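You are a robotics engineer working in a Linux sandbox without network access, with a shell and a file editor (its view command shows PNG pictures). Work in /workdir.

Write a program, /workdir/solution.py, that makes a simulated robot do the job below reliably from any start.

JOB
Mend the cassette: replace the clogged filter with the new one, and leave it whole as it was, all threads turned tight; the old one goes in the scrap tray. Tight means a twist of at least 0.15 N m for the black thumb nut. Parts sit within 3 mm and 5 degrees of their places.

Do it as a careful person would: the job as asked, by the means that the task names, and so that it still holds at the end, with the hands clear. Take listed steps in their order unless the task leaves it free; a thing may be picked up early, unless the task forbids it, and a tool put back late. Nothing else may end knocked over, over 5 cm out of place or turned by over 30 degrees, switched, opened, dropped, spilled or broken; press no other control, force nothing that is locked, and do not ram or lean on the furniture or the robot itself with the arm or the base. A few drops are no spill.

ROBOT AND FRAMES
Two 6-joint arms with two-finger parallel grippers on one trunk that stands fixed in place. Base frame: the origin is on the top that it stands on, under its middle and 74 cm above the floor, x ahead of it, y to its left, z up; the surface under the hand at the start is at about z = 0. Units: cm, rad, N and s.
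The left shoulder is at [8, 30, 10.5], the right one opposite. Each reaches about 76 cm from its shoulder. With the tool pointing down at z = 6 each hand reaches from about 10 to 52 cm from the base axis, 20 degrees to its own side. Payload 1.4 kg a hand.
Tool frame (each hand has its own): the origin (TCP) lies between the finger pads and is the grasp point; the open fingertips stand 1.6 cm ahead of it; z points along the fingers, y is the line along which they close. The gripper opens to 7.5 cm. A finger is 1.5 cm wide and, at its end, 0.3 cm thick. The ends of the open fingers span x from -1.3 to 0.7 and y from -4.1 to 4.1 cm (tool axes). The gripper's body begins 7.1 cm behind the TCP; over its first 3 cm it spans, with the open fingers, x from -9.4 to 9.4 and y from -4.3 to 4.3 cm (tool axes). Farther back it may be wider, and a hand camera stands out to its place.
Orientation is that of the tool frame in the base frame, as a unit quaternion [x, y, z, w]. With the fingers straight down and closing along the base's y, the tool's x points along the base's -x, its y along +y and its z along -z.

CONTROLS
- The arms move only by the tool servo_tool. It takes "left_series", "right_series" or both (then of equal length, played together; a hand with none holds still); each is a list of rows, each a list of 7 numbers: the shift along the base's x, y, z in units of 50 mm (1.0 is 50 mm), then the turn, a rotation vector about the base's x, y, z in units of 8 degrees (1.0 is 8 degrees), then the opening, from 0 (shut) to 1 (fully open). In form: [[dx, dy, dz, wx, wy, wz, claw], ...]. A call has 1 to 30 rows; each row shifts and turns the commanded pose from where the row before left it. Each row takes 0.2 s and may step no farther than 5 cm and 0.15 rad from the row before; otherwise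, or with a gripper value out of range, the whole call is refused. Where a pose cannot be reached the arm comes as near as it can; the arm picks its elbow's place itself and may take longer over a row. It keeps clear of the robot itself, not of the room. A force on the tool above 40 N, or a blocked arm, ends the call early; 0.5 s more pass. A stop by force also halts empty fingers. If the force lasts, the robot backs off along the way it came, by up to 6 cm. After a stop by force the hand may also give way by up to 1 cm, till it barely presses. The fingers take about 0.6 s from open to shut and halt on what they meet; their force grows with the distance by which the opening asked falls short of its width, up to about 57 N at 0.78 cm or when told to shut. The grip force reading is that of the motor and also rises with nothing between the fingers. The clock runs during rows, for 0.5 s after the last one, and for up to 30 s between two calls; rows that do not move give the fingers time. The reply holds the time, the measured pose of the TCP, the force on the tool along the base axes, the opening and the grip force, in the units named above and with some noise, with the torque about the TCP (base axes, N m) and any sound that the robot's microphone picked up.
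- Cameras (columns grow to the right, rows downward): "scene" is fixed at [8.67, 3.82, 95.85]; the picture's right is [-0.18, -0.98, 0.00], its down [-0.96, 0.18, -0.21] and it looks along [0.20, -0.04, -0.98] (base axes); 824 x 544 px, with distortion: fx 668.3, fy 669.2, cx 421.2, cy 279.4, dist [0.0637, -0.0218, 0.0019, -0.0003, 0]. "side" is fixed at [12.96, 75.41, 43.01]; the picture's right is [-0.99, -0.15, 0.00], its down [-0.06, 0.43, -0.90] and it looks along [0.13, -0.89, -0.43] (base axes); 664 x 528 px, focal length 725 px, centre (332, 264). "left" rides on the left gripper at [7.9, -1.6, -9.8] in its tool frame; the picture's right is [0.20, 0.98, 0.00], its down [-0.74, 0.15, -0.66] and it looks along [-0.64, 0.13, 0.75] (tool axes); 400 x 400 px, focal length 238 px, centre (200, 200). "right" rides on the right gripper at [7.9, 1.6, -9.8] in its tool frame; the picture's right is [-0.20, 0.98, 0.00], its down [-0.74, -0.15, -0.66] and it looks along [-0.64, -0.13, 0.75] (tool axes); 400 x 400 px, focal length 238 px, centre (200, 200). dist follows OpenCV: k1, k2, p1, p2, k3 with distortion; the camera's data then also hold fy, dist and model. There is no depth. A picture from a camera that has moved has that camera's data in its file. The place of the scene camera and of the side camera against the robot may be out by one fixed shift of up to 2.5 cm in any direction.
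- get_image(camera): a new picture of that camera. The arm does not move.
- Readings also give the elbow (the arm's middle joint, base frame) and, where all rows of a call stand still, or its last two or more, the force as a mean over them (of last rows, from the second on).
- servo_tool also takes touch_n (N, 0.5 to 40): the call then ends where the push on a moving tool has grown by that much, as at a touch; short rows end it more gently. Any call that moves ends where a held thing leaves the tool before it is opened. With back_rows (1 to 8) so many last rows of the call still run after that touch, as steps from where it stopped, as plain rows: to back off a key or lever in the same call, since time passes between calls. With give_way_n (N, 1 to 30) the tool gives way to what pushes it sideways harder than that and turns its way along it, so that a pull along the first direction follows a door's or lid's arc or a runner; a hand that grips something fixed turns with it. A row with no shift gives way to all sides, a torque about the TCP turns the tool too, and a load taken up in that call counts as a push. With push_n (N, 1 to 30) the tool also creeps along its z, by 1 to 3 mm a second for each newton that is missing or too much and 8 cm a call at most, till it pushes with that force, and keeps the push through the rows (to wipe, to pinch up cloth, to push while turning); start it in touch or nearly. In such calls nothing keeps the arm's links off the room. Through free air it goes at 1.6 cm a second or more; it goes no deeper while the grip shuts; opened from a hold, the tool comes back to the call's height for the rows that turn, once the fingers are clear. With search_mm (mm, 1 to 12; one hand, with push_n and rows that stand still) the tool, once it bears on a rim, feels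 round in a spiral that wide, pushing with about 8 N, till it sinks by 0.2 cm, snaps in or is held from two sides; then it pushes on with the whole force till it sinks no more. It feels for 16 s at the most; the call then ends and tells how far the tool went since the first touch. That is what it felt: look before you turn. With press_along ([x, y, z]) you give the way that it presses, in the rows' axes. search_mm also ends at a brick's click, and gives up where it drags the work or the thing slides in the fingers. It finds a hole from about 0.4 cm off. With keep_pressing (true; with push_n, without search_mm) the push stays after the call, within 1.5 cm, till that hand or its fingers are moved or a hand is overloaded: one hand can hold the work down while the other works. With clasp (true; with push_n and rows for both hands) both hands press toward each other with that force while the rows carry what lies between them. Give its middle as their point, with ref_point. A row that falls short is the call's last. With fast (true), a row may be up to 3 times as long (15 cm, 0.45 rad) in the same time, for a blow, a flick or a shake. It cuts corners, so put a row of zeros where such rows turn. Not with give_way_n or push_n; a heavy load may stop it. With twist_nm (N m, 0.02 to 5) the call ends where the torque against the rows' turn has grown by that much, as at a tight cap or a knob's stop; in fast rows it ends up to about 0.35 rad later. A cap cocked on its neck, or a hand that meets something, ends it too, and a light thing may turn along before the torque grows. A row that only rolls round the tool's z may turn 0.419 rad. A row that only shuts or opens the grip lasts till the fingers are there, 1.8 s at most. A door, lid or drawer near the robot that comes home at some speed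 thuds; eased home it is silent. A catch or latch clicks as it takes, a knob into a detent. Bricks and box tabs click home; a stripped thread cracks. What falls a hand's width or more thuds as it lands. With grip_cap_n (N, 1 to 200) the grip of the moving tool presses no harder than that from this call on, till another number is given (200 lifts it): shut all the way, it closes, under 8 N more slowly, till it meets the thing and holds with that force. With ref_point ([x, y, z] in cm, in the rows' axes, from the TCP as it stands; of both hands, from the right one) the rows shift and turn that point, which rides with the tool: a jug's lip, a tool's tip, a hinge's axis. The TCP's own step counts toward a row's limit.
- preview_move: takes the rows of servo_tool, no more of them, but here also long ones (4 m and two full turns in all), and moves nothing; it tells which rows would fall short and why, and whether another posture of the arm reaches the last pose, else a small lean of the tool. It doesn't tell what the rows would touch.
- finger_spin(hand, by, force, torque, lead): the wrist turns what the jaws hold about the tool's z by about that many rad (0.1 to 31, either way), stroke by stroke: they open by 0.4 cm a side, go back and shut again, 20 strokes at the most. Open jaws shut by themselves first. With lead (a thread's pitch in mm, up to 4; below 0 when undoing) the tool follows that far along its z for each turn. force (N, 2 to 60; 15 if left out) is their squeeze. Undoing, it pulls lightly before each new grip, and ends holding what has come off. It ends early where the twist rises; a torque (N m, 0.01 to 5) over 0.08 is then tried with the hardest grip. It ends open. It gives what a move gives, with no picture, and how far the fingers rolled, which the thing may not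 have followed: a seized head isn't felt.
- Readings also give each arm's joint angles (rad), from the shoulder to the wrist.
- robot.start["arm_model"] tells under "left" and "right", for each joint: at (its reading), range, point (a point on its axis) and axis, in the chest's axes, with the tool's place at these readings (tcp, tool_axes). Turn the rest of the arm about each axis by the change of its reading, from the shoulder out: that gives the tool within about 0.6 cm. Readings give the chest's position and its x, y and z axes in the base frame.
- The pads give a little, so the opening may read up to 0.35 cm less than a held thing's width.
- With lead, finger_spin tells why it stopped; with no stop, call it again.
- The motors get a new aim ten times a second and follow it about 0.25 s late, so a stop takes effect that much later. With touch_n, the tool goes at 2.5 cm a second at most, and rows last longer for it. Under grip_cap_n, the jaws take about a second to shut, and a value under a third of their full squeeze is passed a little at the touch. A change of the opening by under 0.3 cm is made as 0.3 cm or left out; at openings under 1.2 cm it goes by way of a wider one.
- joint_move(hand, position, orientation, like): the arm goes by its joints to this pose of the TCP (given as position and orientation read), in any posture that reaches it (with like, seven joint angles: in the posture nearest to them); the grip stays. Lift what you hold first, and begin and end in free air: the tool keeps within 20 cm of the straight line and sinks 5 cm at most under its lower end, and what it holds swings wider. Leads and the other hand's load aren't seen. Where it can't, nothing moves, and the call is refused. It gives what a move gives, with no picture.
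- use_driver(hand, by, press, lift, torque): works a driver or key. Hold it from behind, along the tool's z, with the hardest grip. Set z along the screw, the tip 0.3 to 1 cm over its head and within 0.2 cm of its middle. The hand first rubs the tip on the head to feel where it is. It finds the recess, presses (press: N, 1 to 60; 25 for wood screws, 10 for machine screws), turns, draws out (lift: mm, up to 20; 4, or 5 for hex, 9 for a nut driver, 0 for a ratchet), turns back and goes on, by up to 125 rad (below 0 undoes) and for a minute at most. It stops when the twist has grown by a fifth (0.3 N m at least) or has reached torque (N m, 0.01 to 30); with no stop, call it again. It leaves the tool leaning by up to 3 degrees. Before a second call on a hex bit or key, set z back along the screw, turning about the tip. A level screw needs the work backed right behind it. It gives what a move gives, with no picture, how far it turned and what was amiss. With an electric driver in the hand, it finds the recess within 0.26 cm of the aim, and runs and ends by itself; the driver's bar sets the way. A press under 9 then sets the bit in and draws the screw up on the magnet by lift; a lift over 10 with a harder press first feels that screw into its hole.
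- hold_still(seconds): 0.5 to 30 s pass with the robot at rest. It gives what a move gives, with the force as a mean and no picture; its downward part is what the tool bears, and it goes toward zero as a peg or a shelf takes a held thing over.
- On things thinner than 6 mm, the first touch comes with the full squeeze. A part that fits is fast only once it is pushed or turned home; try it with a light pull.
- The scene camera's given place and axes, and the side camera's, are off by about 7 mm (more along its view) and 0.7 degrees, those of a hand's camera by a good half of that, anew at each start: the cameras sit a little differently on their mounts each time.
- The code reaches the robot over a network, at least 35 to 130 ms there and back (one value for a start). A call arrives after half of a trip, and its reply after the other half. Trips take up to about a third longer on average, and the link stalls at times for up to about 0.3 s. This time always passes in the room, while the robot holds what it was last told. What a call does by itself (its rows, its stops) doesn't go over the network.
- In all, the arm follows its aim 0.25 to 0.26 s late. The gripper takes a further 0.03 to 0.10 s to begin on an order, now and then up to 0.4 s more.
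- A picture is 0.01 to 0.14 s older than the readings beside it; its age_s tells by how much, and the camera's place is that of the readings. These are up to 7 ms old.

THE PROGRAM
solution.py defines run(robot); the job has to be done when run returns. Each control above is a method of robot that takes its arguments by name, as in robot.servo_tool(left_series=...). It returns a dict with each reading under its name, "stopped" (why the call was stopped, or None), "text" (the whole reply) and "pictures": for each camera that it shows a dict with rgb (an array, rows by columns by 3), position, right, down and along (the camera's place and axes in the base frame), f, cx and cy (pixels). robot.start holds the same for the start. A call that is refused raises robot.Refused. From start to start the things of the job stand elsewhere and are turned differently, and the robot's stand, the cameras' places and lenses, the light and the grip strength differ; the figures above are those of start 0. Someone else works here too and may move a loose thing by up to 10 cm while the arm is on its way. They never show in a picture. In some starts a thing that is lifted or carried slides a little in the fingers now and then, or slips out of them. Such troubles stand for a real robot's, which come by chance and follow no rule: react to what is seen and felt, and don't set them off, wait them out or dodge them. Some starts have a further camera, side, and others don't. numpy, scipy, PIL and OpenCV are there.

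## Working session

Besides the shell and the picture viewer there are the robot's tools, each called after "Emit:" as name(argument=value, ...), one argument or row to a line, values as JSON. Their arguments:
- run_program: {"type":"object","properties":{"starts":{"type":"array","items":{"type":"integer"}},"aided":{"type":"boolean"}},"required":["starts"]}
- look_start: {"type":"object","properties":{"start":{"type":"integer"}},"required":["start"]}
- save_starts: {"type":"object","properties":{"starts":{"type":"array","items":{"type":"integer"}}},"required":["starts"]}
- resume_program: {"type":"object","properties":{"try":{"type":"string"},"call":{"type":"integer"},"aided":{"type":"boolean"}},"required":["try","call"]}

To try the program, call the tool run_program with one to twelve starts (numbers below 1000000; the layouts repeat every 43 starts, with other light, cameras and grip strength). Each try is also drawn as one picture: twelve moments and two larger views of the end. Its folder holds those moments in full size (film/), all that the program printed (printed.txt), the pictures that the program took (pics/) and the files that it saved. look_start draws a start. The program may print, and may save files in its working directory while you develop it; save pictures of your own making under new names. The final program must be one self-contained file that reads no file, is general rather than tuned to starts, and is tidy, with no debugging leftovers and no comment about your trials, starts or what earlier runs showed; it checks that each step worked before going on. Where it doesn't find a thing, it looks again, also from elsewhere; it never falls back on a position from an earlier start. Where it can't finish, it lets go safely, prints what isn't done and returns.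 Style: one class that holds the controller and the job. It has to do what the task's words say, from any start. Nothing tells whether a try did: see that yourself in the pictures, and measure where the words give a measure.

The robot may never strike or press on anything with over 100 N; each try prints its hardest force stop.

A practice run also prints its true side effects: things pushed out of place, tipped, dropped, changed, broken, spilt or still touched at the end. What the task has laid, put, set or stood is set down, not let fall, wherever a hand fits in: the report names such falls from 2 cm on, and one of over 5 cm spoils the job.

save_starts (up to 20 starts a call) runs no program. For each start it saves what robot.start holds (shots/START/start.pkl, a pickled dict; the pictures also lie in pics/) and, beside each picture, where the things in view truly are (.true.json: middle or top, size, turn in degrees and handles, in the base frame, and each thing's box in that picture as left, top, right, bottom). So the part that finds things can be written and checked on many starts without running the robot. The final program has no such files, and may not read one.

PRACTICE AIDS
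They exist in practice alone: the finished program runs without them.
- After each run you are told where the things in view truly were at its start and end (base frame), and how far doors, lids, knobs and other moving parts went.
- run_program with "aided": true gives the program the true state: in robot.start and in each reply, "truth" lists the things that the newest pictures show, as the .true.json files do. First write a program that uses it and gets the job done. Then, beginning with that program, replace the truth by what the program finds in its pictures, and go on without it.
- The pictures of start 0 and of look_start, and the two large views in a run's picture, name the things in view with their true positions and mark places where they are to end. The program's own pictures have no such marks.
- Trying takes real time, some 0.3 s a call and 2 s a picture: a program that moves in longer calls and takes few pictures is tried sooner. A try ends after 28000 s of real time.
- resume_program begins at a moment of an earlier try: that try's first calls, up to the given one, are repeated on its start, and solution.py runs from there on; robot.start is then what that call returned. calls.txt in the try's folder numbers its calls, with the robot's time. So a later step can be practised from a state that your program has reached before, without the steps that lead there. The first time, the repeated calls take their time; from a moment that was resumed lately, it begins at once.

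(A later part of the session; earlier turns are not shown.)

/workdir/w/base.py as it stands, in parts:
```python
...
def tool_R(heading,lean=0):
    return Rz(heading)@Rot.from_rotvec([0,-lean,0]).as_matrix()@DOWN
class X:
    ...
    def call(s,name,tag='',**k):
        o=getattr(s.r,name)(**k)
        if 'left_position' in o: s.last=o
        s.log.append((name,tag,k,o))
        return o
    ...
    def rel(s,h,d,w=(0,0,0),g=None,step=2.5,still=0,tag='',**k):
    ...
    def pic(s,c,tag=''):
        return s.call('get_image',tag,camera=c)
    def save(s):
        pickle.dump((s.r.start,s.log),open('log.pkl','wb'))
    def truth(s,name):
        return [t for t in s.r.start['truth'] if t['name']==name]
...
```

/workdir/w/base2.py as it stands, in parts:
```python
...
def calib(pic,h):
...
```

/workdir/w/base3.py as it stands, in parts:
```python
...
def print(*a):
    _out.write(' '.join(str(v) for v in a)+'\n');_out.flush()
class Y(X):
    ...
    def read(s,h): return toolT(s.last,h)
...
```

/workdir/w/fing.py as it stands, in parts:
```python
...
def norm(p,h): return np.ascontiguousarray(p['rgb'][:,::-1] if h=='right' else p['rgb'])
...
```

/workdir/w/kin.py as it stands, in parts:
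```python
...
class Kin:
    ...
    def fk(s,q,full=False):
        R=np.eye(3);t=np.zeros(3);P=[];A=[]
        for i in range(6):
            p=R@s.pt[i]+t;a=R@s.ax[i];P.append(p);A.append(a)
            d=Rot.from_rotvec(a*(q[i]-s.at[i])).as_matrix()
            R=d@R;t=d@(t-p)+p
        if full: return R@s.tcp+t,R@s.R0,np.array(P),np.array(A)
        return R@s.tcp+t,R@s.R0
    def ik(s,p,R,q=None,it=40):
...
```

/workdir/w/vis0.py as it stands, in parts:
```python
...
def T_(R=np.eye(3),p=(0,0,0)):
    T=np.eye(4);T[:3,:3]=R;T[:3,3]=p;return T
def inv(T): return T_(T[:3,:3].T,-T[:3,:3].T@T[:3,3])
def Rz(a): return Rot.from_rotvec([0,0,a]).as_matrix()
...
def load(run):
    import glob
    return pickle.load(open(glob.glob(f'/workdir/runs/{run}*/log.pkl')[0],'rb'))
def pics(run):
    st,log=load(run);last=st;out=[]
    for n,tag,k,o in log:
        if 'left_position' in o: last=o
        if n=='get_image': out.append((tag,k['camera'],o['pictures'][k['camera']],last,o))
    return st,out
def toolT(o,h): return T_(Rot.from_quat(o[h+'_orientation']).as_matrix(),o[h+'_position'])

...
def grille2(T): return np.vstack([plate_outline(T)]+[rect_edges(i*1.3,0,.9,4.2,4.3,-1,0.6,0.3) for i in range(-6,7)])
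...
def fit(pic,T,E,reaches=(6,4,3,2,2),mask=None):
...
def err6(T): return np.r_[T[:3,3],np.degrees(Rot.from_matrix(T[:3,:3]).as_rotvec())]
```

```bash
cd /workdir; python3 - <<'E'
import pickle,numpy as np
d=pickle.load(open('shots/0/start.pkl','rb'))
for k,v in d['arm_model']['left'].items(): print(k,v)
print(d['arm_model'].keys(), [k for k in d])
print({k:v for k,v in d['pictures']['scene'].items() if k!='rgb'})
print({k:v for k,v in d['pictures']['left'].items() if k!='rgb'})
print(d['text'][:1500] if 'text' in d else '')
E
python3 w/kin.py
```

```text
at [0.00873, 0.43563, 0.0, 1.33116, 1.38248, 1.55718, 0.01204]
range [[-2.58309, 3.01942], [-1.53589, 2.05949], [0.0, 0.0], [0.03491, 3.05433], [-1.53589, 1.53589], [0.03491, 3.10669], [-2.05949, 2.05949]]
point [[6.0, 30.0, -4.09], [8.0, 29.98, 0.0], [8.0, 29.98, 0.0], [19.14, 29.88, 23.94], [44.34, 29.67, 25.05], [48.23, 29.63, 17.63], [44.25, 29.62, 14.13]]
axis [[0.0, 0.0, -1.0], [0.0087, 1.0, 0.0], [0.0, 0.0, 0.0], [0.0087, 1.0, 0.0], [0.0087, 1.0, 0.0], [0.9999, -0.0087, -0.0076], [0.0077, 0.0136, 0.9999]]
slides [False, False, False, False, False, False, False]
tcp [39.75, 29.43, 1.06]
tool_axes [[-1.0, -0.0033, 0.0078], [-0.0034, 0.9999, -0.0135], [-0.0077, -0.0136, -0.9999]]
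dict_keys(['left', 'right']) ['stopped', 'text', 'time_s', 'left_position', 'left_orientation', 'left_contact_force', 'left_wrist_torque', 'left_finger_gap', 'left_finger_force', 'left_joint angles', 'left_elbow', 'right_position', 'right_orientation', 'right_contact_force', 'right_wrist_torque', 'right_finger_gap', 'right_finger_force', 'right_joint angles', 'right_elbow', 'chest position', 'chest axes', 'pictures', 'arm_model']
{'position': array([ 8.67,  3.82, 95.85]), 'right': array([-0.1829, -0.9831,  0.    ]), 'down': array([-0.9616,  0.1789, -0.2083]), 'along': array([ 0.2048, -0.0381, -0.9781]), 'f': 668.3, 'cx': 421.2, 'cy': 279.4, 'fy': 669.2, 'dist': array([ 0.0637, -0.0218,  0.0019, -0.0003,  0.    ]), 'model': 'radial', 'age_s': 0.113}
{'position': array([31.99, 27.82, 21.42]), 'right': array([-0.2062,  0.9784, -0.0114]), 'down': array([0.7427, 0.1641, 0.6493]), 'along': array([ 0.6372,  0.1254, -0.7604]), 'f': 237.7, 'cx': 200.0, 'cy': 200.0, 'age_s': 0.114}
time_s: 0.0
left_position: [39.76, 29.44, 11.57]
left_orientation: [-0.002, 1.0, -0.007, -0.003]
left_contact_force: [-0.4, 0.8, 0.3]
left_wrist_torque: [0.01, 0.01, 0.05]
left_finger_gap: 7.5
left_finger_force: 0.0
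left_joint angles: [0.009, 0.436, 0.0, 1.332, 1.382, 1.557, 0.012]
left_elbow: [19.08, 29.9, 34.39]
right_position: [39.81, -29.46, 12.07]
right_orientation: [0.0, 1.0, 0.006, -0.012]
right_contact_force: [0.9, 1.3, -1.0]
right_wrist_torque: [0.03, -0.02, 0.0]
right_finger_gap: 7.5
right_finger_force: 0.1
right_joint angles: [0.009, 0.454, 0.0, 1.288, 1.424, 1.559, 0.007]
right_elbow: [19.61, -29.9, 34.21]
chest position: [0.01, -0.0, 10.51]
chest axes: [[1.0, 0.0, 0.0], [0.0, 1.0, 0.0], [0.0, 0.0, 1.0]]
(array([56.53, 30.  , 38.5 ]), array([[ 0., -0.,  1.],
       [ 0.,  1.,  0.],
       [-1.,  0.,  0.]]), array([[ 6.  , 30.  ,  6.41],
       [ 8.  , 30.  , 10.5 ],
       [ 8.  , 29.99, 36.91],
       [32.5 , 30.  , 42.9 ],
       [39.89, 30.  , 46.85],
       [43.42, 30.  , 42.9 ]]), array([[ 0.,  0., -1.],
       [-0.,  1.,  0.],
       [-0.,  1., -0.],
       [-0.,  1., -0.],
       [-0., -0.,  1.],
       [-1.,  0., -0.]]))
1 [5] [46]
5 [5] [45]
10 [5] [41]
15 [10] [34]
20 [] []
25 [] []
30 [] []
12 (array([ 0.  , -0.39,  2.44,  1.1 ,  1.57,  0.  ]), np.float64(9.063455688481935e-06))
20 (array([ 0.  , -0.06,  2.19,  1.02,  1.57,  0.  ]), np.float64(2.0382933744680357e-05))
30 (array([0.  , 0.31, 1.77, 1.07, 1.57, 0.  ]), np.float64(0.00012310923484641664))
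40 (array([0.  , 0.71, 1.16, 1.27, 1.57, 0.  ]), np.float64(0.00042571497831725956))
45 (array([0.  , 1.03, 0.58, 1.53, 1.57, 0.  ]), np.float64(0.0003500726852161137))
50 (array([0.  , 1.07, 0.53, 1.37, 1.57, 0.  ]), np.float64(5.495308334135592))
```

```bash
cd /workdir/w; sed -n '/^class Kin/,/return q,np.linalg.norm(e)/p' kin.py > base4.py; cat >> base4.py <<'E'
class Z(Y):
    def setup(s,he=None):
        Y.setup(s,he)
        am=(pickle.load(open(f'/workdir/shots/{he}/start.pkl','rb')) if he is not None else s.r.start)['arm_model']
        s.kin={h:Kin(am[h]) for h in am}
    def q(s,h): return np.array(s.last[h+'_joint angles'])[[0,1,3,4,5,6]]
    def solve(s,h,T,margin=.04):
        k=s.kin[h];d=T[:2,3]-k.pt[0][:2];az=np.arctan2(d[1],d[0]);hd=np.arctan2(-T[1,0],-T[0,0])
        roll=(hd-az+np.pi)%(2*np.pi)-np.pi
        q,e=k.ik(T[:3,3],T[:3,:3],np.array([-az,.3,1.7,1.1,1.57,np.clip(roll,-2,2)]))
        if e<.02 and (q>k.rng[:,0]+margin).all() and (q<k.rng[:,1]-margin).all(): return q
    def travel(s,h,T,g=None):
        if g is not None: s.open[h]=g
        q1=s.solve(h,inv(s.E[h])@T)
        if q1 is None: print('no ik');return False
        q0=s.q(h);k=s.kin[h]
        n=max(1,int(np.abs(q1-q0).max()/.02))
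        P=[T_(*k.fk(q0+(q1-q0)*i/n)[::-1]) for i in range(n+1)]
        rows=[];a=P[0]
        for i in range(1,n+1):
            b=P[i];d=b[:3,3]-a[:3,3];w=Rot.from_matrix(b[:3,:3]@a[:3,:3].T).as_rotvec()
            if i==n or np.linalg.norm(d)>2.5 or np.linalg.norm(w)>.09:
                rows.append([float(v) for v in list(d/5)+list(np.degrees(w)/8)+[s.open[h]]]);a=b
        while rows:
            o=s.call('servo_tool','travel',**{h+'_series':rows[:30]});rows=rows[30:]
            if o['stopped']: print('travel',o['stopped']);return False
        return True
def run(robot):
    x=Z(robot)
    try: exp(x)
    finally: x.save()
E
cat > mk.sh <<'E'
#!/bin/bash
cd /workdir/w; cat vis0.py base.py base2.py base3.py base4.py $1 > ../solution.py
E
cat > e11.py <<'E'
def exp(x):
    x.setup();rng=np.random.default_rng(1)
    t=x.truth('cassette frame')[0];W=T_(Rz(np.radians(t['yaw'])),t['centre'][:2]+[0])
    for h in ('left','right'):
        home=x.read(h);n=0
        while n<32:
            hd=rng.uniform(-np.pi,np.pi);z=rng.uniform(10,15)
            R=Rot.from_rotvec(np.r_[rng.normal(0,.2,2)*(n%3==2),0]).as_matrix()@tool_R(hd)
            aim=W@[rng.uniform(-6,6),rng.uniform(-3,3),4.3,1]
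            C=T_(R,(0,0,z))@x.he[h];d=C[:3,:3]@[0,-.35,1];hit=C[:3,3]+d*(4.3-C[2,3])/d[2]
            T=T_(R,(aim[0]-hit[0],aim[1]-hit[1],z))
            if x.solve(h,T) is None or T[0,3]>42 or (T@[-4.4,0,-10,1])[0]>44: continue
            x.travel(h,T);x.pic(h,'cal');n+=1
            if n%4==0:
                for k in range(2):
                    x.rel(h,rng.normal(0,.6,3));x.pic(h,'near')
        x.travel(h,T_(tool_R(0),(30,30*np.sign(home[1,3]),12)))
E
./mk.sh e11.py
```

```text
(no output)
```

Emit:
run_program(
  starts=[0,33,37],
  aided=true,
)

```text
start 0: the program ran to its end; ended at 281 s after 200 calls; force stops 0; side effects: none; picture: runs/014_start0/film.png
truly, at the start (base frame, cm): cassette frame middle [27.4, 0.0, 2.8], turned -112.0 degrees; carbon pad middle [27.4, 0.0, 0.7], turned -112.0 degrees; new filter middle [32.1, 24.4, 0.8], turned -151.0 degrees; dust screen middle [27.4, 0.0, 3.1], turned -112.0 degrees; grille middle [27.4, 0.0, 3.9], turned -112.0 degrees; black thumb nut middle [31.2, 9.3, 5.0], turned -112.0 degrees; black thumb nut middle [23.5, -9.2, 5.0], turned -112.0 degrees; clogged filter middle [27.4, 0.0, 1.9], turned -112.0 degrees; scrap tray top [33.5, -22.3, 0.4], turned -94.0 degrees; scrap tray middle [33.5, -22.3, 1.4], turned -94.0 degrees; battery lid middle [33.7, 44.2, 1.7], turned -90.0 degrees; parts board middle [27.9, 49.2, 0.8], turned -90.0 degrees; circuit board middle [30.9, 54.3, 2.1], turned -92.0 degrees; filter cassette leaflet middle [60.8, 6.0, 13.3], turned -92.0 degrees; key mat middle [21.1, 54.4, 1.2], turned -90.0 degrees; remote control leaflet middle [53.3, 66.0, 13.3], turned -90.0 degrees
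truly, at the end (base frame, cm): cassette frame middle [27.4, 0.0, 2.8], turned -112.0 degrees; carbon pad middle [27.4, 0.0, 0.7], turned -112.0 degrees; new filter middle [32.1, 24.4, 0.8], turned -151.0 degrees; dust screen middle [27.4, 0.0, 3.1], turned -112.0 degrees; grille middle [27.4, 0.0, 3.9], turned -112.0 degrees; black thumb nut middle [31.2, 9.3, 5.0], turned -112.0 degrees; black thumb nut middle [23.5, -9.2, 5.0], turned -112.0 degrees; clogged filter middle [27.4, 0.0, 1.9], turned -112.0 degrees; scrap tray top [33.5, -22.3, 0.4], turned -94.0 degrees; scrap tray middle [33.5, -22.3, 1.4], turned -94.0 degrees; black battery middle [26.9, 42.0, 1.5], turned -90.0 degrees; parts board middle [27.9, 49.2, 0.8], turned -90.0 degrees; circuit board middle [30.9, 54.3, 2.1], turned -92.0 degrees; filter cassette leaflet middle [60.8, 6.0, 13.3], turned -92.0 degrees; remote control leaflet middle [53.3, 66.0, 13.3], turned -90.0 degrees

start 33: the program ran to its end; ended at 266 s after 201 calls; force stops 0; side effects: none; picture: runs/014_start33/film.png
truly, at the start (base frame, cm): cassette frame middle [29.3, -1.6, 2.8], turned -97.0 degrees; carbon pad middle [29.3, -1.6, 0.7], turned -97.0 degrees; new filter middle [27.1, 22.7, 0.8], turned 14.0 degrees; dust screen middle [29.3, -1.6, 3.1], turned -97.0 degrees; grille middle [29.3, -1.6, 3.9], turned -97.0 degrees; black thumb nut middle [30.6, 8.4, 5.0], turned -97.0 degrees; black thumb nut middle [28.0, -11.5, 5.0], turned -97.0 degrees; clogged filter middle [29.3, -1.6, 1.9], turned -97.0 degrees; scrap tray top [29.8, -24.7, 0.4], turned -112.0 degrees; battery lid middle [33.7, 34.2, 1.7], turned -90.0 degrees; scrap tray middle [29.8, -24.7, 1.4], turned -112.0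 degrees; black battery middle [26.9, 32.0, 1.5], turned -90.0 degrees; black battery middle [26.9, 36.4, 1.5], turned -90.0 degrees; parts board middle [27.9, 39.2, 0.8], turned -90.0 degrees; circuit board middle [30.9, 44.3, 2.1], turned -92.0 degrees; infrared window middle [20.3, 34.2, 1.4], turned -87.0 degrees
truly, at the end (base frame, cm): cassette frame middle [29.3, -1.6, 2.8], turned -97.0 degrees; carbon pad middle [29.3, -1.6, 0.7], turned -97.0 degrees; new filter middle [27.1, 22.7, 0.8], turned 14.0 degrees; dust screen middle [29.3, -1.6, 3.1], turned -97.0 degrees; grille middle [29.3, -1.6, 3.9], turned -97.0 degrees; black thumb nut middle [30.6, 8.4, 5.0], turned -97.0 degrees; black thumb nut middle [28.0, -11.5, 5.0], turned -97.0 degrees; clogged filter middle [29.3, -1.6, 1.9], turned -97.0 degrees; scrap tray top [29.8, -24.7, 0.4], turned -112.0 degrees; black battery middle [26.9, 32.0, 1.5], turned -90.0 degrees; battery lid middle [33.7, 34.2, 1.7], turned -90.0 degrees; black battery middle [26.9, 36.4, 1.5], turned -90.0 degrees; scrap tray middle [29.8, -24.7, 1.4], turned -112.0 degrees; infrared window middle [20.3, 34.2, 1.4], turned -87.0 degrees; parts board middle [27.9, 39.2, 0.8], turned -90.0 degrees; circuit board middle [30.9, 44.3, 2.1], turned -92.0 degrees

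start 37: the program ran to its end; ended at 248 s after 201 calls; force stops 0; side effects: none; picture: runs/014_start37/film.png
truly, at the start (base frame, cm): cassette frame middle [28.3, -4.8, 2.8], turned -108.0 degrees; carbon pad middle [28.3, -4.8, 0.7], turned -108.0 degrees; new filter middle [24.8, 18.7, 0.8], turned 6.0 degrees; dust screen middle [28.3, -4.8, 3.1], turned -108.0 degrees; grille middle [28.3, -4.8, 3.9], turned -108.0 degrees; black thumb nut middle [31.4, 4.7, 5.0], turned -108.0 degrees; black thumb nut middle [25.2, -14.3, 5.0], turned -108.0 degrees; clogged filter middle [28.3, -4.8, 1.9], turned -108.0 degrees; scrap tray top [36.7, -28.2, 0.4], turned -77.0 degrees; battery lid middle [38.7, 29.2, 1.7], turned -90.0 degrees; scrap tray middle [36.7, -28.2, 1.4], turned -77.0 degrees; black battery middle [31.9, 31.4, 1.5], turned -90.0 degrees; black battery middle [31.9, 27.0, 1.5], turned -90.0 degrees; parts board middle [32.9, 34.2, 0.8], turned -90.0 degrees; circuit board middle [35.9, 39.3, 2.1], turned -92.0 degrees; infrared window middle [25.3, 29.2, 1.4], turned -87.0 degrees
truly, at the end (base frame, cm): cassette frame middle [28.3, -4.8, 2.8], turned -108.0 degrees; carbon pad middle [28.3, -4.8, 0.7], turned -108.0 degrees; new filter middle [24.8, 18.7, 0.8], turned 6.0 degrees; dust screen middle [28.3, -4.8, 3.1], turned -108.0 degrees; grille middle [28.3, -4.8, 3.9], turned -108.0 degrees; black thumb nut middle [31.4, 4.7, 5.0], turned -108.0 degrees; black thumb nut middle [25.2, -14.3, 5.0], turned -108.0 degrees; clogged filter middle [28.3, -4.8, 1.9], turned -108.0 degrees; scrap tray top [36.7, -28.2, 0.4], turned -77.0 degrees; black battery middle [31.9, 31.4, 1.5], turned -90.0 degrees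; black battery middle [31.9, 27.0, 1.5], turned -90.0 degrees; infrared window middle [25.3, 29.2, 1.4], turned -87.0 degrees; parts board middle [32.9, 34.2, 0.8], turned -90.0 degrees; battery lid middle [38.7, 29.2, 1.7], turned -90.0 degrees; scrap tray middle [36.7, -28.2, 1.4], turned -77.0 degrees; key mat middle [26.1, 39.4, 1.2], turned -90.0 degrees
```

```bash
cd /workdir; ls runs; cat runs/014*/dbg.txt
```

```text
004_start0
005_start24
005_start26
005_start41
005_start7
006_start0
007_start0
008_start0
009_start0
010_start0
011_start0
012_start0
013_start0
014_start0
014_start33
014_start37
```

```bash
cd /workdir/w; cat > t6.py <<'E'
exec(open('vis0.py').read());exec(open('base2.py').read());from kin import Kin
import sys
from scipy.optimize import least_squares
out={}
for s in (0,33,37):
    st,P=pics(f'014_start{s}')
    t=[t for t in st['truth'] if t['name']=='cassette frame'][0];W=T_(Rz(np.radians(t['yaw'])),t['centre'][:2]+[0])
    he={h:calib(st['pictures'][h],h)[0] for h in ('left','right')}
    D=[]
    for tag,h,pic,last,o in P:
        T0=inv(toolT(last,h)@he[h])@W;best=None
        for dx in (0,-.7,.7):
          for dy in (0,-.6,.6):
            r=fit(pic,T0@T_(p=(dx,dy,0)),grille2(T0),(8,6,4,3,2,2,2))
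            if best is None or r[1]/max(r[2],1)*r[1]>best[1]/max(best[2],1)*best[1]: best=r
        D.append((h,tag,np.array(last[h+'_joint angles'])[[0,1,3,4,5,6]],toolT(last,h),best[0],best[1],best[2],best[3],pic,last))
    out[s]=(st,W,he,D)
    print(s,[(d[5],d[6]) for d in D])
pickle.dump(out,open('cal.pkl','wb'))
E
time python3 t6.py | sed 's/np.int64//g'
```

```text
0 [((278), (280)), ((239), (242)), ((268), (270)), ((285), (286)), ((282), (283)), ((282), (283)), ((305), (307)), ((204), (205)), ((223), (226)), ((310), (312)), ((308), (310)), ((309), (311)), ((200), (200)), ((259), (261)), ((286), (286)), ((286), (288)), ((285), (287)), ((290), (292)), ((189), (195)), ((305), (306)), ((241), (242)), ((278), (281)), ((264), (268)), ((273), (273)), ((212), (213)), ((287), (290)), ((275), (281)), ((296), (298)), ((295), (297)), ((279), (293)), ((275), (276)), ((274), (277)), ((288), (289)), ((292), (295)), ((291), (294)), ((290), (291)), ((310), (310)), ((171), (172)), ((304), (304)), ((289), (289)), ((286), (286)), ((286), (286)), ((264), (267)), ((287), (292)), ((254), (254)), ((293), (293)), ((292), (292)), ((291), (292)), ((301), (301)), ((195), (195)), ((293), (296)), ((282), (282)), ((276), (276)), ((265), (265)), ((305), (306)), ((284), (299)), ((290), (301)), ((300), (301)), ((300), (302)), ((308), (311)), ((292), (292)), ((301), (307)), ((256), (256)), ((305), (306)), ((306), (306)), ((306), (306)), ((301), (304)), ((293), (294)), ((275), (276)), ((272), (274)), ((275), (276)), ((276), (276)), ((295), (297)), ((296), (303)), ((300), (300)), ((293), (294)), ((293), (293)), ((287), (289)), ((310), (311)), ((284), (287)), ((289), (292)), ((269), (270)), ((265), (265)), ((266), (267)), ((235), (236)), ((278), (279)), ((296), (297)), ((298), (301)), ((300), (303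)), ((300), (302)), ((302), (302)), ((248), (248)), ((261), (267)), ((305), (305)), ((305), (305)), ((305), (305))]
33 [((296), (296)), ((262), (263)), ((187), (187)), ((297), (300)), ((299), (300)), ((300), (301)), ((196), (198)), ((252), (254)), ((274), (276)), ((206), (207)), ((199), (200)), ((198), (199)), ((236), (238)), ((262), (263)), ((261), (263)), ((299), (300)), ((299), (301)), ((289), (292)), ((268), (270)), ((279), (280)), ((285), (291)), ((293), (294)), ((290), (293)), ((273), (275)), ((309), (309)), ((164), (164)), ((244), (248)), ((256), (262)), ((250), (259)), ((255), (262)), ((277), (278)), ((233), (233)), ((264), (266)), ((305), (310)), ((309), (311)), ((309), (311)), ((296), (297)), ((273), (275)), ((232), (232)), ((294), (296)), ((294), (296)), ((295), (295)), ((186), (189)), ((278), (281)), ((214), (215)), ((250), (255)), ((262), (264)), ((272), (277)), ((253), (255)), ((276), (284)), ((259), (276)), ((263), (265)), ((259), (259)), ((259), (261)), ((277), (280)), ((134), (254)), ((227), (231)), ((268), (278)), ((268), (278)), ((264), (273)), ((257), (260)), ((277), (282)), ((262), (265)), ((246), (249)), ((222), (224)), ((218), (220)), ((178), (183)), ((258), (262)), ((231), (239)), ((261), (274)), ((263), (277)), ((287), (290)), ((270), (280)), ((276), (279)), ((283), (284)), ((268), (270)), ((269), (270)), ((273), (273)), ((149), (167)), ((214), (218)), ((243), (247)), ((277), (281)), ((276), (282)), ((277), (281)), ((238), (242)), ((266), (268)), ((197), (201)), ((252), (257)), ((247), (250)), ((245), (246)), ((275), (279)), ((268), (271)), ((270), (277)), ((255), (263)), ((273), (277)), ((265), (271))]
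37 [((233), (233)), ((183), (185)), ((256), (259)), ((261), (266)), ((265), (270)), ((267), (273)), ((270), (273)), ((273), (275)), ((243), (252)), ((276), (281)), ((255), (262)), ((257), (263)), ((274), (278)), ((253), (256)), ((275), (279)), ((157), (158)), ((155), (156)), ((164), (165)), ((233), (241)), ((242), (249)), ((257), (262)), ((205), (205)), ((202), (202)), ((213), (213)), ((235), (237)), ((197), (197)), ((150), (153)), ((216), (216)), ((216), (216)), ((215), (220)), ((263), (271)), ((233), (249)), ((261), (267)), ((257), (267)), ((260), (267)), ((266), (278)), ((278), (281)), ((132), (133)), ((226), (236)), ((274), (279)), ((256), (262)), ((257), (271)), ((161), (162)), ((262), (265)), ((262), (263)), ((266), (278)), ((266), (277)), ((254), (267)), ((214), (215)), ((264), (271)), ((267), (271)), ((210), (213)), ((187), (191)), ((192), (195)), ((273), (275)), ((277), (280)), ((230), (234)), ((258), (266)), ((253), (259)), ((227), (228)), ((180), (183)), ((226), (231)), ((267), (272)), ((251), (252)), ((238), (240)), ((238), (240)), ((274), (277)), ((214), (222)), ((254), (263)), ((101), (101)), ((104), (105)), ((104), (105)), ((276), (281)), ((254), (267)), ((263), (277)), ((116), (117)), ((115), (116)), ((116), (116)), ((270), (275)), ((215), (224)), ((163), (165)), ((271), (275)), ((269), (275)), ((270), (276)), ((221), (223)), ((241), (253)), ((149), (163)), ((274), (281)), ((271), (284)), ((271), (284)), ((257), (262)), ((275), (277)), ((147), (148)), ((264), (270)), ((259), (263)), ((255), (267))]
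real	1m27.311s
user	1m25.297s
sys	0m0.711s
```

```bash
cd /workdir/w; cat > t7.py <<'E'
exec(open('vis0.py').read());from kin import Kin
from scipy.optimize import least_squares
np.set_printoptions(precision=3,suppress=True,linewidth=200)
out=pickle.load(open('cal.pkl','rb'))
def se(x): return T_(Rot.from_rotvec(x[3:]).as_matrix(),x[:3])
for s,(st,W,he,D) in out.items():
  kin={h:Kin(st['arm_model'][h]) for h in he}
  for h in he:
    k=kin[h];Dh=[d for d in D if d[0]==h and d[5]>.9*d[6]]
    e=np.array([err6(inv(d[3])@T_(*k.fk(d[2])[::-1])) for d in Dh]);print(s,h,len(Dh),'fk vs read',e.mean(0),e.std(0))
    F=[k.fk(d[2],True) for d in Dh]
    def tool(i,x,mode):
        p,R,P,A=F[i];dq=x[:6].copy()
        if 'g' in mode:
            arm=np.cross(p-P,[0,0,-1.]);dq[1:5]+=x[18:22]*(arm*A).sum(1)[1:5]/30
        if 's' in mode: dq+=x[22:28]*(Dh[i][2]-[0,.3,1.7,1.1,1.57,0])
        T=Dh[i][3]
        for j in range(5,-1,-1):
            r=Rot.from_rotvec(A[j]*dq[j]).as_matrix();T=T_(r,P[j]-r@P[j])@T
        return T
    for mode in ('','h','hg','hgs'):
        def res(x,full=False):
            r=[]
            for i,d in enumerate(Dh):
                Wm=W@se(np.r_[x[6:8],0,0,0,x[8]])
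                meas=Wm@inv(d[4])@inv(he[h]@se(x[12:18]*('h' in mode)));T=tool(i,x,mode)
                r.append(np.r_[meas[:3,3]-T[:3,3],np.degrees(Rot.from_matrix(meas[:3,:3]@T[:3,:3].T).as_rotvec())])
            r=np.array(r)
            if full: return r
            return np.r_[(r*[1,1,1,.2,.2,.2]).ravel(),x*np.r_[[.1]*6,.3,.3,3,1,1,1,[.3]*3,[3]*3,[.1]*10]]
        x=least_squares(res,np.zeros(28),loss='soft_l1',f_scale=.05,max_nfev=8).x;r=res(x,True)
        print('   ',mode.ljust(4),'sd',1.48*np.median(abs(r),0),'max',abs(r).max(0)[:3])
        if mode in('','hg','hgs'): print('         dq',np.degrees(x[:6]).round(2),'W',x[6:8].round(2),np.degrees(x[8]).round(2),'he',x[12:15].round(2),np.degrees(x[15:18]).round(2),'g',np.degrees(x[18:22]).round(2),'s',x[22:28])
E
time python3 t7.py
```

```text
0 left 48 fk vs read [ 0.006  0.003  0.007  0.016 -0.008  0.009] [0.023 0.024 0.025 0.057 0.067 0.062]
         sd [0.128 0.077 0.082 0.322 0.299 0.251] max [0.223 0.235 0.369]
         dq [-0.54  0.42  0.23  0.56 -0.07 -0.37] W [ 0. -0.] 0.16 he [0. 0. 0.] [0. 0. 0.] g [0. 0. 0. 0.] s [0. 0. 0. 0. 0. 0.]
    h    sd [0.136 0.07  0.084 0.279 0.222 0.256] max [0.231 0.239 0.371]
    hg   sd [0.136 0.067 0.154 0.19  0.268 0.249] max [0.243 0.236 0.282]
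         dq [-0.53  0.2   0.13  0.53 -0.07 -0.34] W [ 0. -0.] 0.17 he [ 0.  0. -0.] [-0.03 -0.1  -0.09] g [ 0.3   0.16  0.02 -0.01] s [0. 0. 0. 0. 0. 0.]
    hgs  sd [0.124 0.089 0.119 0.35  0.466 0.216] max [0.234 0.258 0.434]
         dq [-0.22  0.1   0.2   0.42  0.07 -0.22] W [ 0. -0.] 0.14 he [ 0.  0. -0.] [ 0.01 -0.11 -0.01] g [0.13 0.18 0.   0.  ] s [-0.005  0.    -0.001  0.002 -0.     0.   ]
0 right 48 fk vs read [ 0.003  0.001  0.004 -0.007  0.004  0.006] [0.028 0.023 0.027 0.065 0.067 0.063]
         sd [0.116 0.122 0.055 0.199 0.238 0.209] max [0.212 0.227 0.318]
         dq [0.27 0.01 0.12 0.61 2.52 4.1 ] W [-0.01  0.  ] -1.93 he [0. 0. 0.] [0. 0. 0.] g [0. 0. 0. 0.] s [0. 0. 0. 0. 0. 0.]
    h    sd [0.077 0.097 0.054 0.223 0.209 0.218] max [0.209 0.179 0.298]
    hg   sd [0.066 0.086 0.054 0.226 0.212 0.215] max [0.197 0.17  0.307]
         dq [ 0.23  0.14 -0.18  0.67  2.53  2.68] W [ 0. -0.] -0.38 he [ 0.  0. -0.] [ 0.04  0.27 -0.04] g [-0.01  0.15  0.59  0.19] s [0. 0. 0. 0. 0. 0.]
    hgs  sd [0.077 0.092 0.048 0.233 0.23  0.168] max [0.204 0.174 0.263]
         dq [ 0.3   0.09 -0.04  0.72  2.48  2.68] W [ 0. -0.] -0.4 he [ 0. -0. -0.] [ 0.01  0.24 -0.03] g [-0.01  0.12  0.35  0.21] s [-0.002  0.006  0.004 -0.007 -0.002 -0.   ]
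33 left 48 fk vs read [ 0.008  0.002 -0.003 -0.01   0.006 -0.007] [0.026 0.023 0.03  0.069 0.06  0.054]
         sd [0.14  0.099 0.158 0.143 0.18  0.211] max [0.389 1.317 0.292]
         dq [ 0.34 -0.67  1.51 -1.06  0.54  3.79] W [0. 0.] -1.37 he [0. 0. 0.] [0. 0. 0.] g [0. 0. 0. 0.] s [0. 0. 0. 0. 0. 0.]
    h    sd [0.133 0.095 0.158 0.178 0.181 0.247] max [0.352 1.318 0.276]
    hg   sd [0.153 0.111 0.165 0.293 0.97  0.21 ] max [0.39  1.273 0.26 ]
         dq [ 0.14 -0.31  0.88 -0.72  0.2   2.87] W [0. 0.] -1.88 he [-0. -0.  0.] [-0.1  -0.18 -0.34] g [-0.06  0.32 -0.04  0.3 ] s [0. 0. 0. 0. 0. 0.]
    hgs  sd [0.183 0.104 0.1   0.314 1.128 0.763] max [0.404 1.257 0.217]
         dq [-0.07 -0.28  0.67 -0.79 -0.01  2.5 ] W [0. 0.] -1.78 he [-0. -0.  0.] [-0.16 -0.09 -0.48] g [-0.22  0.34  0.    0.24] s [ 0.002  0.008 -0.012 -0.003 -0.003 -0.009]
33 right 46 fk vs read [-0.001 -0.007 -0.008 -0.012 -0.003 -0.008] [0.022 0.022 0.026 0.067 0.069 0.057]
         sd [0.277 0.311 0.188 3.131 0.692 0.461] max [0.709 1.79  0.646]
         dq [ 1.32  3.05 -3.58  1.82  3.33  0.42] W [ 0.01 -0.01] -0.71 he [0. 0. 0.] [0. 0. 0.] g [0. 0. 0. 0.] s [0. 0. 0. 0. 0. 0.]
    h    sd [0.261 0.232 0.328 4.588 1.147 1.044] max [0.634 1.744 0.712]
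    hg   sd [0.221 0.288 0.265 4.196 1.257 0.629] max [0.528 1.792 0.733]
         dq [ 0.79  0.98 -1.45 -0.03  1.99  0.02] W [ 0. -0.] -0.66 he [ 0.  0. -0.] [-0.13 -0.37 -1.51] g [ 0.89 -0.66  0.14 -0.04] s [0. 0. 0. 0. 0. 0.]
    hgs  sd [0.219 0.218 0.303 5.615 0.816 1.173] max [0.539 1.735 0.605]
         dq [ 0.74  0.79 -1.   -0.25  1.43  0.15] W [ 0. -0.] -0.27 he [0. 0. 0.] [-0.11 -0.27 -0.95] g [ 0.92 -0.42  0.11 -0.02] s [-0.004 -0.004  0.014 -0.003  0.002  0.004]
37 left 48 fk vs read [ 0.006  0.003  0.001  0.005 -0.006  0.01 ] [0.028 0.02  0.028 0.077 0.056 0.065]
         sd [0.226 0.679 0.118 1.713 0.491 0.257] max [0.524 1.748 0.416]
         dq [ 0.37  1.6  -1.59  1.68  1.78 -0.32] W [-0. -0.] -1.12 he [0. 0. 0.] [0. 0. 0.] g [0. 0. 0. 0.] s [0. 0. 0. 0. 0. 0.]
    h    sd [0.324 0.566 0.106 2.943 0.602 0.238] max [0.552 1.59  0.443]
    hg   sd [0.299 0.521 0.203 3.827 0.475 0.213] max [0.529 1.565 0.328]
         dq [ 0.1   0.37 -0.23  0.11  0.93  0.05] W [-0. -0.] -0.35 he [0. 0. 0.] [-0.35  0.36  0.13] g [ 0.37 -0.01  0.04 -0.02] s [0. 0. 0. 0. 0. 0.]
    hgs  sd [0.295 0.472 0.193 3.586 0.442 0.224] max [0.534 1.548 0.351]
         dq [ 0.02  0.39 -0.14  0.08  0.88  0.07] W [-0. -0.] -0.32 he [0. 0. 0.] [-0.25  0.31  0.08] g [ 0.47  0.03  0.03 -0.02] s [ 0.001 -0.003  0.006 -0.     0.002 -0.   ]
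37 right 48 fk vs read [-0.002  0.     0.006 -0.004 -0.001 -0.007] [0.026 0.024 0.024 0.065 0.067 0.064]
         sd [0.323 0.192 0.273 2.398 0.801 0.219] max [1.298 1.355 0.693]
         dq [ 0.56  3.97 -4.38  2.89  3.11  1.6 ] W [ 0.01 -0.  ] -0.75 he [0. 0. 0.] [0. 0. 0.] g [0. 0. 0. 0.] s [0. 0. 0. 0. 0. 0.]
    h    sd [0.24  0.192 0.259 0.914 0.952 0.25 ] max [1.389 1.278 0.716]
    hg   sd [0.236 0.215 0.35  3.732 0.676 0.254] max [1.134 1.295 0.745]
         dq [-0.09  1.54 -1.89  1.11  1.58  1.43] W [ 0. -0.] -0.12 he [0. 0. 0.] [-0.51 -0.06 -1.6 ] g [ 1.19 -0.88  0.    0.19] s [0. 0. 0. 0. 0. 0.]
    hgs  sd [0.209 0.223 0.274 2.883 0.805 0.248] max [1.055 1.341 0.347]
         dq [ 0.25  1.74 -2.03  1.44  2.16  1.68] W [ 0. -0.] -0.15 he [ 0.  0. -0.] [-0.42  0.01 -1.5 ] g [ 1.49 -0.91 -0.05  0.24] s [-0.002 -0.02   0.024  0.006  0.002  0.   ]
real	0m32.656s
user	0m32.304s
sys	0m0.181s
```

```bash
cd /workdir/w; cat > t7.py <<'E'
exec(open('vis0.py').read());from kin import Kin
np.set_printoptions(precision=3,suppress=True,linewidth=200)
out=pickle.load(open('cal.pkl','rb'))
def se(x): return T_(Rot.from_rotvec(x[3:]).as_matrix(),x[:3])
for s,(st,W,he,D) in out.items():
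  kin={h:Kin(st['arm_model'][h]) for h in he}
  for h in he:
    k=kin[h];Da=[d for d in D if d[0]==h]
    Q=np.array([d[2] for d in Da]);sg=np.zeros_like(Q);b=np.zeros(6);prev=k.at
    for i in range(len(Q)):
        b=np.clip(b+(Q[i]-prev)/.003,-1,1);prev=Q[i];sg[i]=b
    keep=[i for i,d in enumerate(Da) if d[5]>.9*d[6]];Dh=[Da[i] for i in keep];sg=sg[keep]
    F=[k.fk(d[2],True) for d in Dh]
    sig=np.r_[[.05]*6,.1,.1,.006,1,1,1,[.1]*3,[.005]*3,[.02]*4,[.01]*6,[.005]*6,[.3]*3,[.01]*2]
    def res(x):
        r=[];Wm=W@se(np.r_[x[6:8],0,0,0,x[8]]);H=inv(he[h]@se(x[12:18]))
        for i,d in enumerate(Dh):
            p,R,P,A=F[i];dq=x[:6].copy()
            arm=np.cross(p-P,[0,0,-1.]);dq[1:5]+=x[18:22]*(arm*A).sum(1)[1:5]/30
            dq+=x[22:28]*(d[2]-[0,.3,1.7,1.1,1.57,0])+x[28:34]*sg[i]
            T=d[3];Rs=Rot.from_rotvec(A*dq[:,None]).as_matrix()
            for j in range(5,-1,-1): T=T_(Rs[j],P[j]-Rs[j]@P[j])@T
            T=se(np.r_[x[34:39],0])@T
            meas=Wm@inv(d[4])@H
            r.append(np.r_[meas[:3,3]-T[:3,3],np.degrees(Rot.from_matrix(meas[:3,:3]@T[:3,:3].T).as_rotvec())])
        return np.array(r)
    x0=np.zeros(39);r0=res(x0);J=np.stack([(res(np.eye(39)[j]*1e-4)-r0)/1e-4 for j in range(39)],-1)
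    for mode in ('','h','hg','hgb','hgbs','hgbsB'):
        act=np.r_[[1]*9,0,0,0,['h' in mode]*6,['g' in mode]*4,['s' in mode]*6,['b' in mode]*6,['B' in mode]*5].astype(bool)
        x=x0.copy();r=r0
        for it in range(8):
            w=(1/np.array([.05,.05,.05,.2,.2,.2]))[None]/np.sqrt(1+(np.linalg.norm(r[:,:3],axis=1)[:,None]/(.2 if it>2 else 2))**4)
            A_=(J*w[...,None]).reshape(-1,39)[:,act]
            x[act]-=np.linalg.solve(A_.T@A_+np.diag(1/sig[act]**2),A_.T@(r*w).ravel()+x[act]/sig[act]**2)
            r=res(x)
        print(s,h,mode.ljust(5),'sd',1.48*np.median(abs(r),0),'p90',np.percentile(abs(r),90,axis=0)[:3])
        if mode in('hgb','hgbsB'): print('         dq',np.degrees(x[:6]).round(2),'W',x[6:8].round(2),np.degrees(x[8]).round(2),'he',x[12:15].round(2),np.degrees(x[15:18]).round(2),'g',np.degrees(x[18:22]).round(2),'b',np.degrees(x[28:34]).round(2),*(['\n         s',x[22:28],'B',x[34:]] if 'B' in mode else []))
E
time python3 t7.py
```

```text
0 left       sd [0.073 0.093 0.099 0.149 0.336 0.233] p90 [0.127 0.127 0.114]
0 left h     sd [0.077 0.1   0.104 0.158 0.272 0.234] p90 [0.124 0.113 0.118]
0 left hg    sd [0.072 0.087 0.094 0.15  0.24  0.234] p90 [0.108 0.108 0.108]
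0 left hgb   sd [0.03  0.034 0.077 0.135 0.246 0.062] p90 [0.063 0.059 0.096]
         dq [-0.58 -0.04 -0.12  0.93 -0.12 -0.48] W [-0.05 -0.08] 0.1 he [0.02 0.03 0.  ] [ 0.01 -0.09  0.  ] g [0.48 0.2  0.81 0.56] b [-0.16  0.06  0.04 -0.03 -0.09 -0.06]
0 left hgbs  sd [0.031 0.037 0.08  0.125 0.251 0.066] p90 [0.058 0.053 0.099]
0 left hgbsB sd [0.032 0.028 0.016 0.1   0.165 0.055] p90 [0.052 0.054 0.037]
         dq [-0.9   0.49  0.05  1.4  -0.97 -0.65] W [ 0.   -0.05] 0.24 he [ 0.02  0.06 -0.05] [-0.08 -0.02 -0.04] g [0.16 0.07 0.68 0.82] b [-0.15 -0.03  0.03 -0.05 -0.08 -0.05] 
         s [ 0.002  0.006  0.001 -0.002  0.003 -0.001] B [ 0.446 -0.158 -0.471 -0.    -0.02 ]
0 right       sd [0.098 0.086 0.053 0.265 0.253 0.221] p90 [0.128 0.153 0.091]
0 right h     sd [0.082 0.068 0.052 0.266 0.231 0.215] p90 [0.107 0.104 0.088]
0 right hg    sd [0.089 0.067 0.041 0.183 0.26  0.214] p90 [0.107 0.106 0.084]
0 right hgb   sd [0.042 0.037 0.045 0.21  0.239 0.083] p90 [0.075 0.051 0.085]
         dq [ 0.43  0.46 -0.14  0.62  2.47  2.96] W [-0.11 -0.06] -0.65 he [ 0.02  0.03 -0.02] [-0.07  0.08  0.06] g [-0.17 -0.01  1.06  0.53] b [-0.14 -0.03 -0.03 -0.07 -0.08 -0.03]
0 right hgbs  sd [0.038 0.041 0.046 0.205 0.214 0.074] p90 [0.074 0.052 0.083]
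0 right hgbsB sd [0.036 0.04  0.034 0.206 0.245 0.064] p90 [0.063 0.047 0.045]
         dq [ 0.92  1.7  -0.99  0.54  1.88  2.95] W [-0.02 -0.05] -0.42 he [-0.    0.04 -0.04] [-0.04  0.02  0.06] g [-0.42  0.65  0.73  1.35] b [-0.14 -0.04 -0.01 -0.07 -0.07 -0.04] 
         s [-0.005  0.008  0.003  0.006  0.007  0.001] B [ 0.325 -0.346 -0.014  0.003 -0.015]
33 left       sd [0.103 0.074 0.116 0.167 0.137 0.239] p90 [0.176 0.146 0.159]
33 left h     sd [0.093 0.071 0.117 0.161 0.145 0.239] p90 [0.13  0.127 0.16 ]
33 left hg    sd [0.093 0.067 0.069 0.156 0.186 0.229] p90 [0.12  0.117 0.168]
33 left hgb   sd [0.048 0.035 0.074 0.142 0.149 0.073] p90 [0.075 0.063 0.157]
         dq [ 0.29 -0.83  2.32 -1.25  0.59  4.63] W [0.21 0.27] -0.45 he [-0.03  0.17 -0.08] [ 0.09  0.05 -0.01] g [ 0.66 -1.55  1.45  0.83] b [-0.15 -0.04 -0.04 -0.04 -0.06 -0.06]
33 left hgbs  sd [0.047 0.043 0.065 0.158 0.155 0.068] p90 [0.076 0.061 0.15 ]
33 left hgbsB sd [0.027 0.03  0.018 0.095 0.1   0.059] p90 [0.054 0.046 0.03 ]
         dq [-0.44  0.82  0.6  -0.84 -0.47  4.5 ] W [0.02 0.01] 0.04 he [-0.01  0.1  -0.03] [-0.02  0.07  0.01] g [ 0.07 -0.04  0.43  0.83] b [-0.15 -0.04  0.   -0.04 -0.07 -0.05] 
         s [ 0.002  0.003 -0.004 -0.005 -0.    -0.   ] B [-0.074  0.155 -0.225 -0.001 -0.025]
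33 right       sd [0.116 0.141 0.065 0.209 0.175 0.248] p90 [0.175 0.261 0.105]
33 right h     sd [0.115 0.14  0.066 0.213 0.155 0.243] p90 [0.172 0.281 0.106]
33 right hg    sd [0.11  0.104 0.059 0.229 0.217 0.242] p90 [0.157 0.21  0.09 ]
33 right hgb   sd [0.049 0.06  0.06  0.221 0.184 0.079] p90 [0.112 0.131 0.081]
         dq [ 1.59  2.5  -3.36  3.14  4.59 -0.5 ] W [ 1.2  -0.71] 0.38 he [ 0.02 -0.    0.07] [-0.01  0.14 -0.05] g [-0.41  1.6   0.13 -1.16] b [-0.2  -0.04  0.05 -0.07 -0.05 -0.04]
33 right hgbs  sd [0.035 0.053 0.065 0.2   0.178 0.136] p90 [0.097 0.108 0.09 ]
33 right hgbsB sd [0.034 0.028 0.021 0.144 0.154 0.076] p90 [0.073 0.07  0.037]
         dq [ 1.4   0.72 -0.76  2.4   3.94 -0.62] W [ 0.15 -0.1 ] -0.01 he [0.03 0.07 0.04] [ 0.12  0.01 -0.05] g [-0.01  0.6   0.84  0.35] b [-0.17 -0.04  0.03 -0.07 -0.05 -0.04] 
         s [-0.004  0.002  0.     0.009 -0.     0.   ] B [ 1.071  1.252 -0.321 -0.008 -0.007]
37 left       sd [0.232 0.201 0.113 0.217 0.225 0.268] p90 [0.41  1.132 0.235]
37 left h     sd [0.213 0.205 0.105 0.225 0.221 0.262] p90 [0.358 1.125 0.23 ]
37 left hg    sd [0.204 0.186 0.095 0.23  0.207 0.256] p90 [0.407 1.112 0.225]
37 left hgb   sd [0.109 0.109 0.098 0.222 0.238 0.12 ] p90 [0.498 1.201 0.206]
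         dq [ 0.78  2.16 -2.77  2.89  2.12  0.43] W [-0.54 -0.47] -0.95 he [ 0.01  0.04 -0.02] [-0.06 -0.15  0.01] g [-0.19  0.99  0.6  -0.65] b [-0.19  0.    0.03 -0.03 -0.09 -0.02]
37 left hgbs  sd [0.092 0.076 0.113 0.235 0.214 0.15 ] p90 [0.512 1.228 0.19 ]
37 left hgbsB sd [0.064 0.072 0.03  0.124 0.199 0.094] p90 [0.488 1.253 0.044]
         dq [0.19 0.52 0.25 2.43 1.32 0.66] W [-0.1  -0.12] -0.1 he [-0.    0.12 -0.07] [-0.05  0.05 -0.02] g [-0.09  0.16  0.86  0.77] b [-0.17 -0.04  0.04 -0.04 -0.05 -0.03] 
         s [ 0.002  0.005 -0.002  0.     0.005 -0.   ] B [ 0.729 -1.178 -0.454  0.003 -0.018]
37 right       sd [0.213 0.137 0.223 0.252 0.227 0.226] p90 [0.725 0.213 0.287]
37 right h     sd [0.172 0.101 0.172 0.304 0.294 0.248] p90 [0.681 0.184 0.196]
37 right hg    sd [0.167 0.112 0.086 0.377 0.391 0.237] p90 [0.744 0.203 0.174]
37 right hgb   sd [0.101 0.085 0.094 0.318 0.362 0.093] p90 [0.855 0.269 0.156]
         dq [ 0.65  3.77 -4.2   3.45  3.98  1.49] W [ 1.14 -0.55] -0.29 he [ 0.08  0.07 -0.03] [ 0.13 -0.05 -0.26] g [-1.26  2.55 -0.14 -0.8 ] b [-0.19  0.02  0.09 -0.04 -0.   -0.02]
37 right hgbs  sd [0.079 0.068 0.09  0.307 0.358 0.192] p90 [0.978 0.321 0.16 ]
37 right hgbsB sd [0.056 0.042 0.029 0.12  0.235 0.072] p90 [1.014 0.391 0.048]
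         dq [ 0.61  1.41 -0.36  2.88  2.95  1.34] W [ 0.18 -0.14] -0.35 he [ 0.05  0.08 -0.03] [ 0.06 -0.09 -0.19] g [-0.45  0.86  0.62  0.5 ] b [-0.17 -0.    0.06 -0.06 -0.06 -0.03] 
         s [-0.     0.006 -0.001  0.005 -0.     0.   ] B [ 1.656  1.141 -0.321 -0.007 -0.015]
real	0m4.873s
user	0m4.750s
sys	0m0.124s
```

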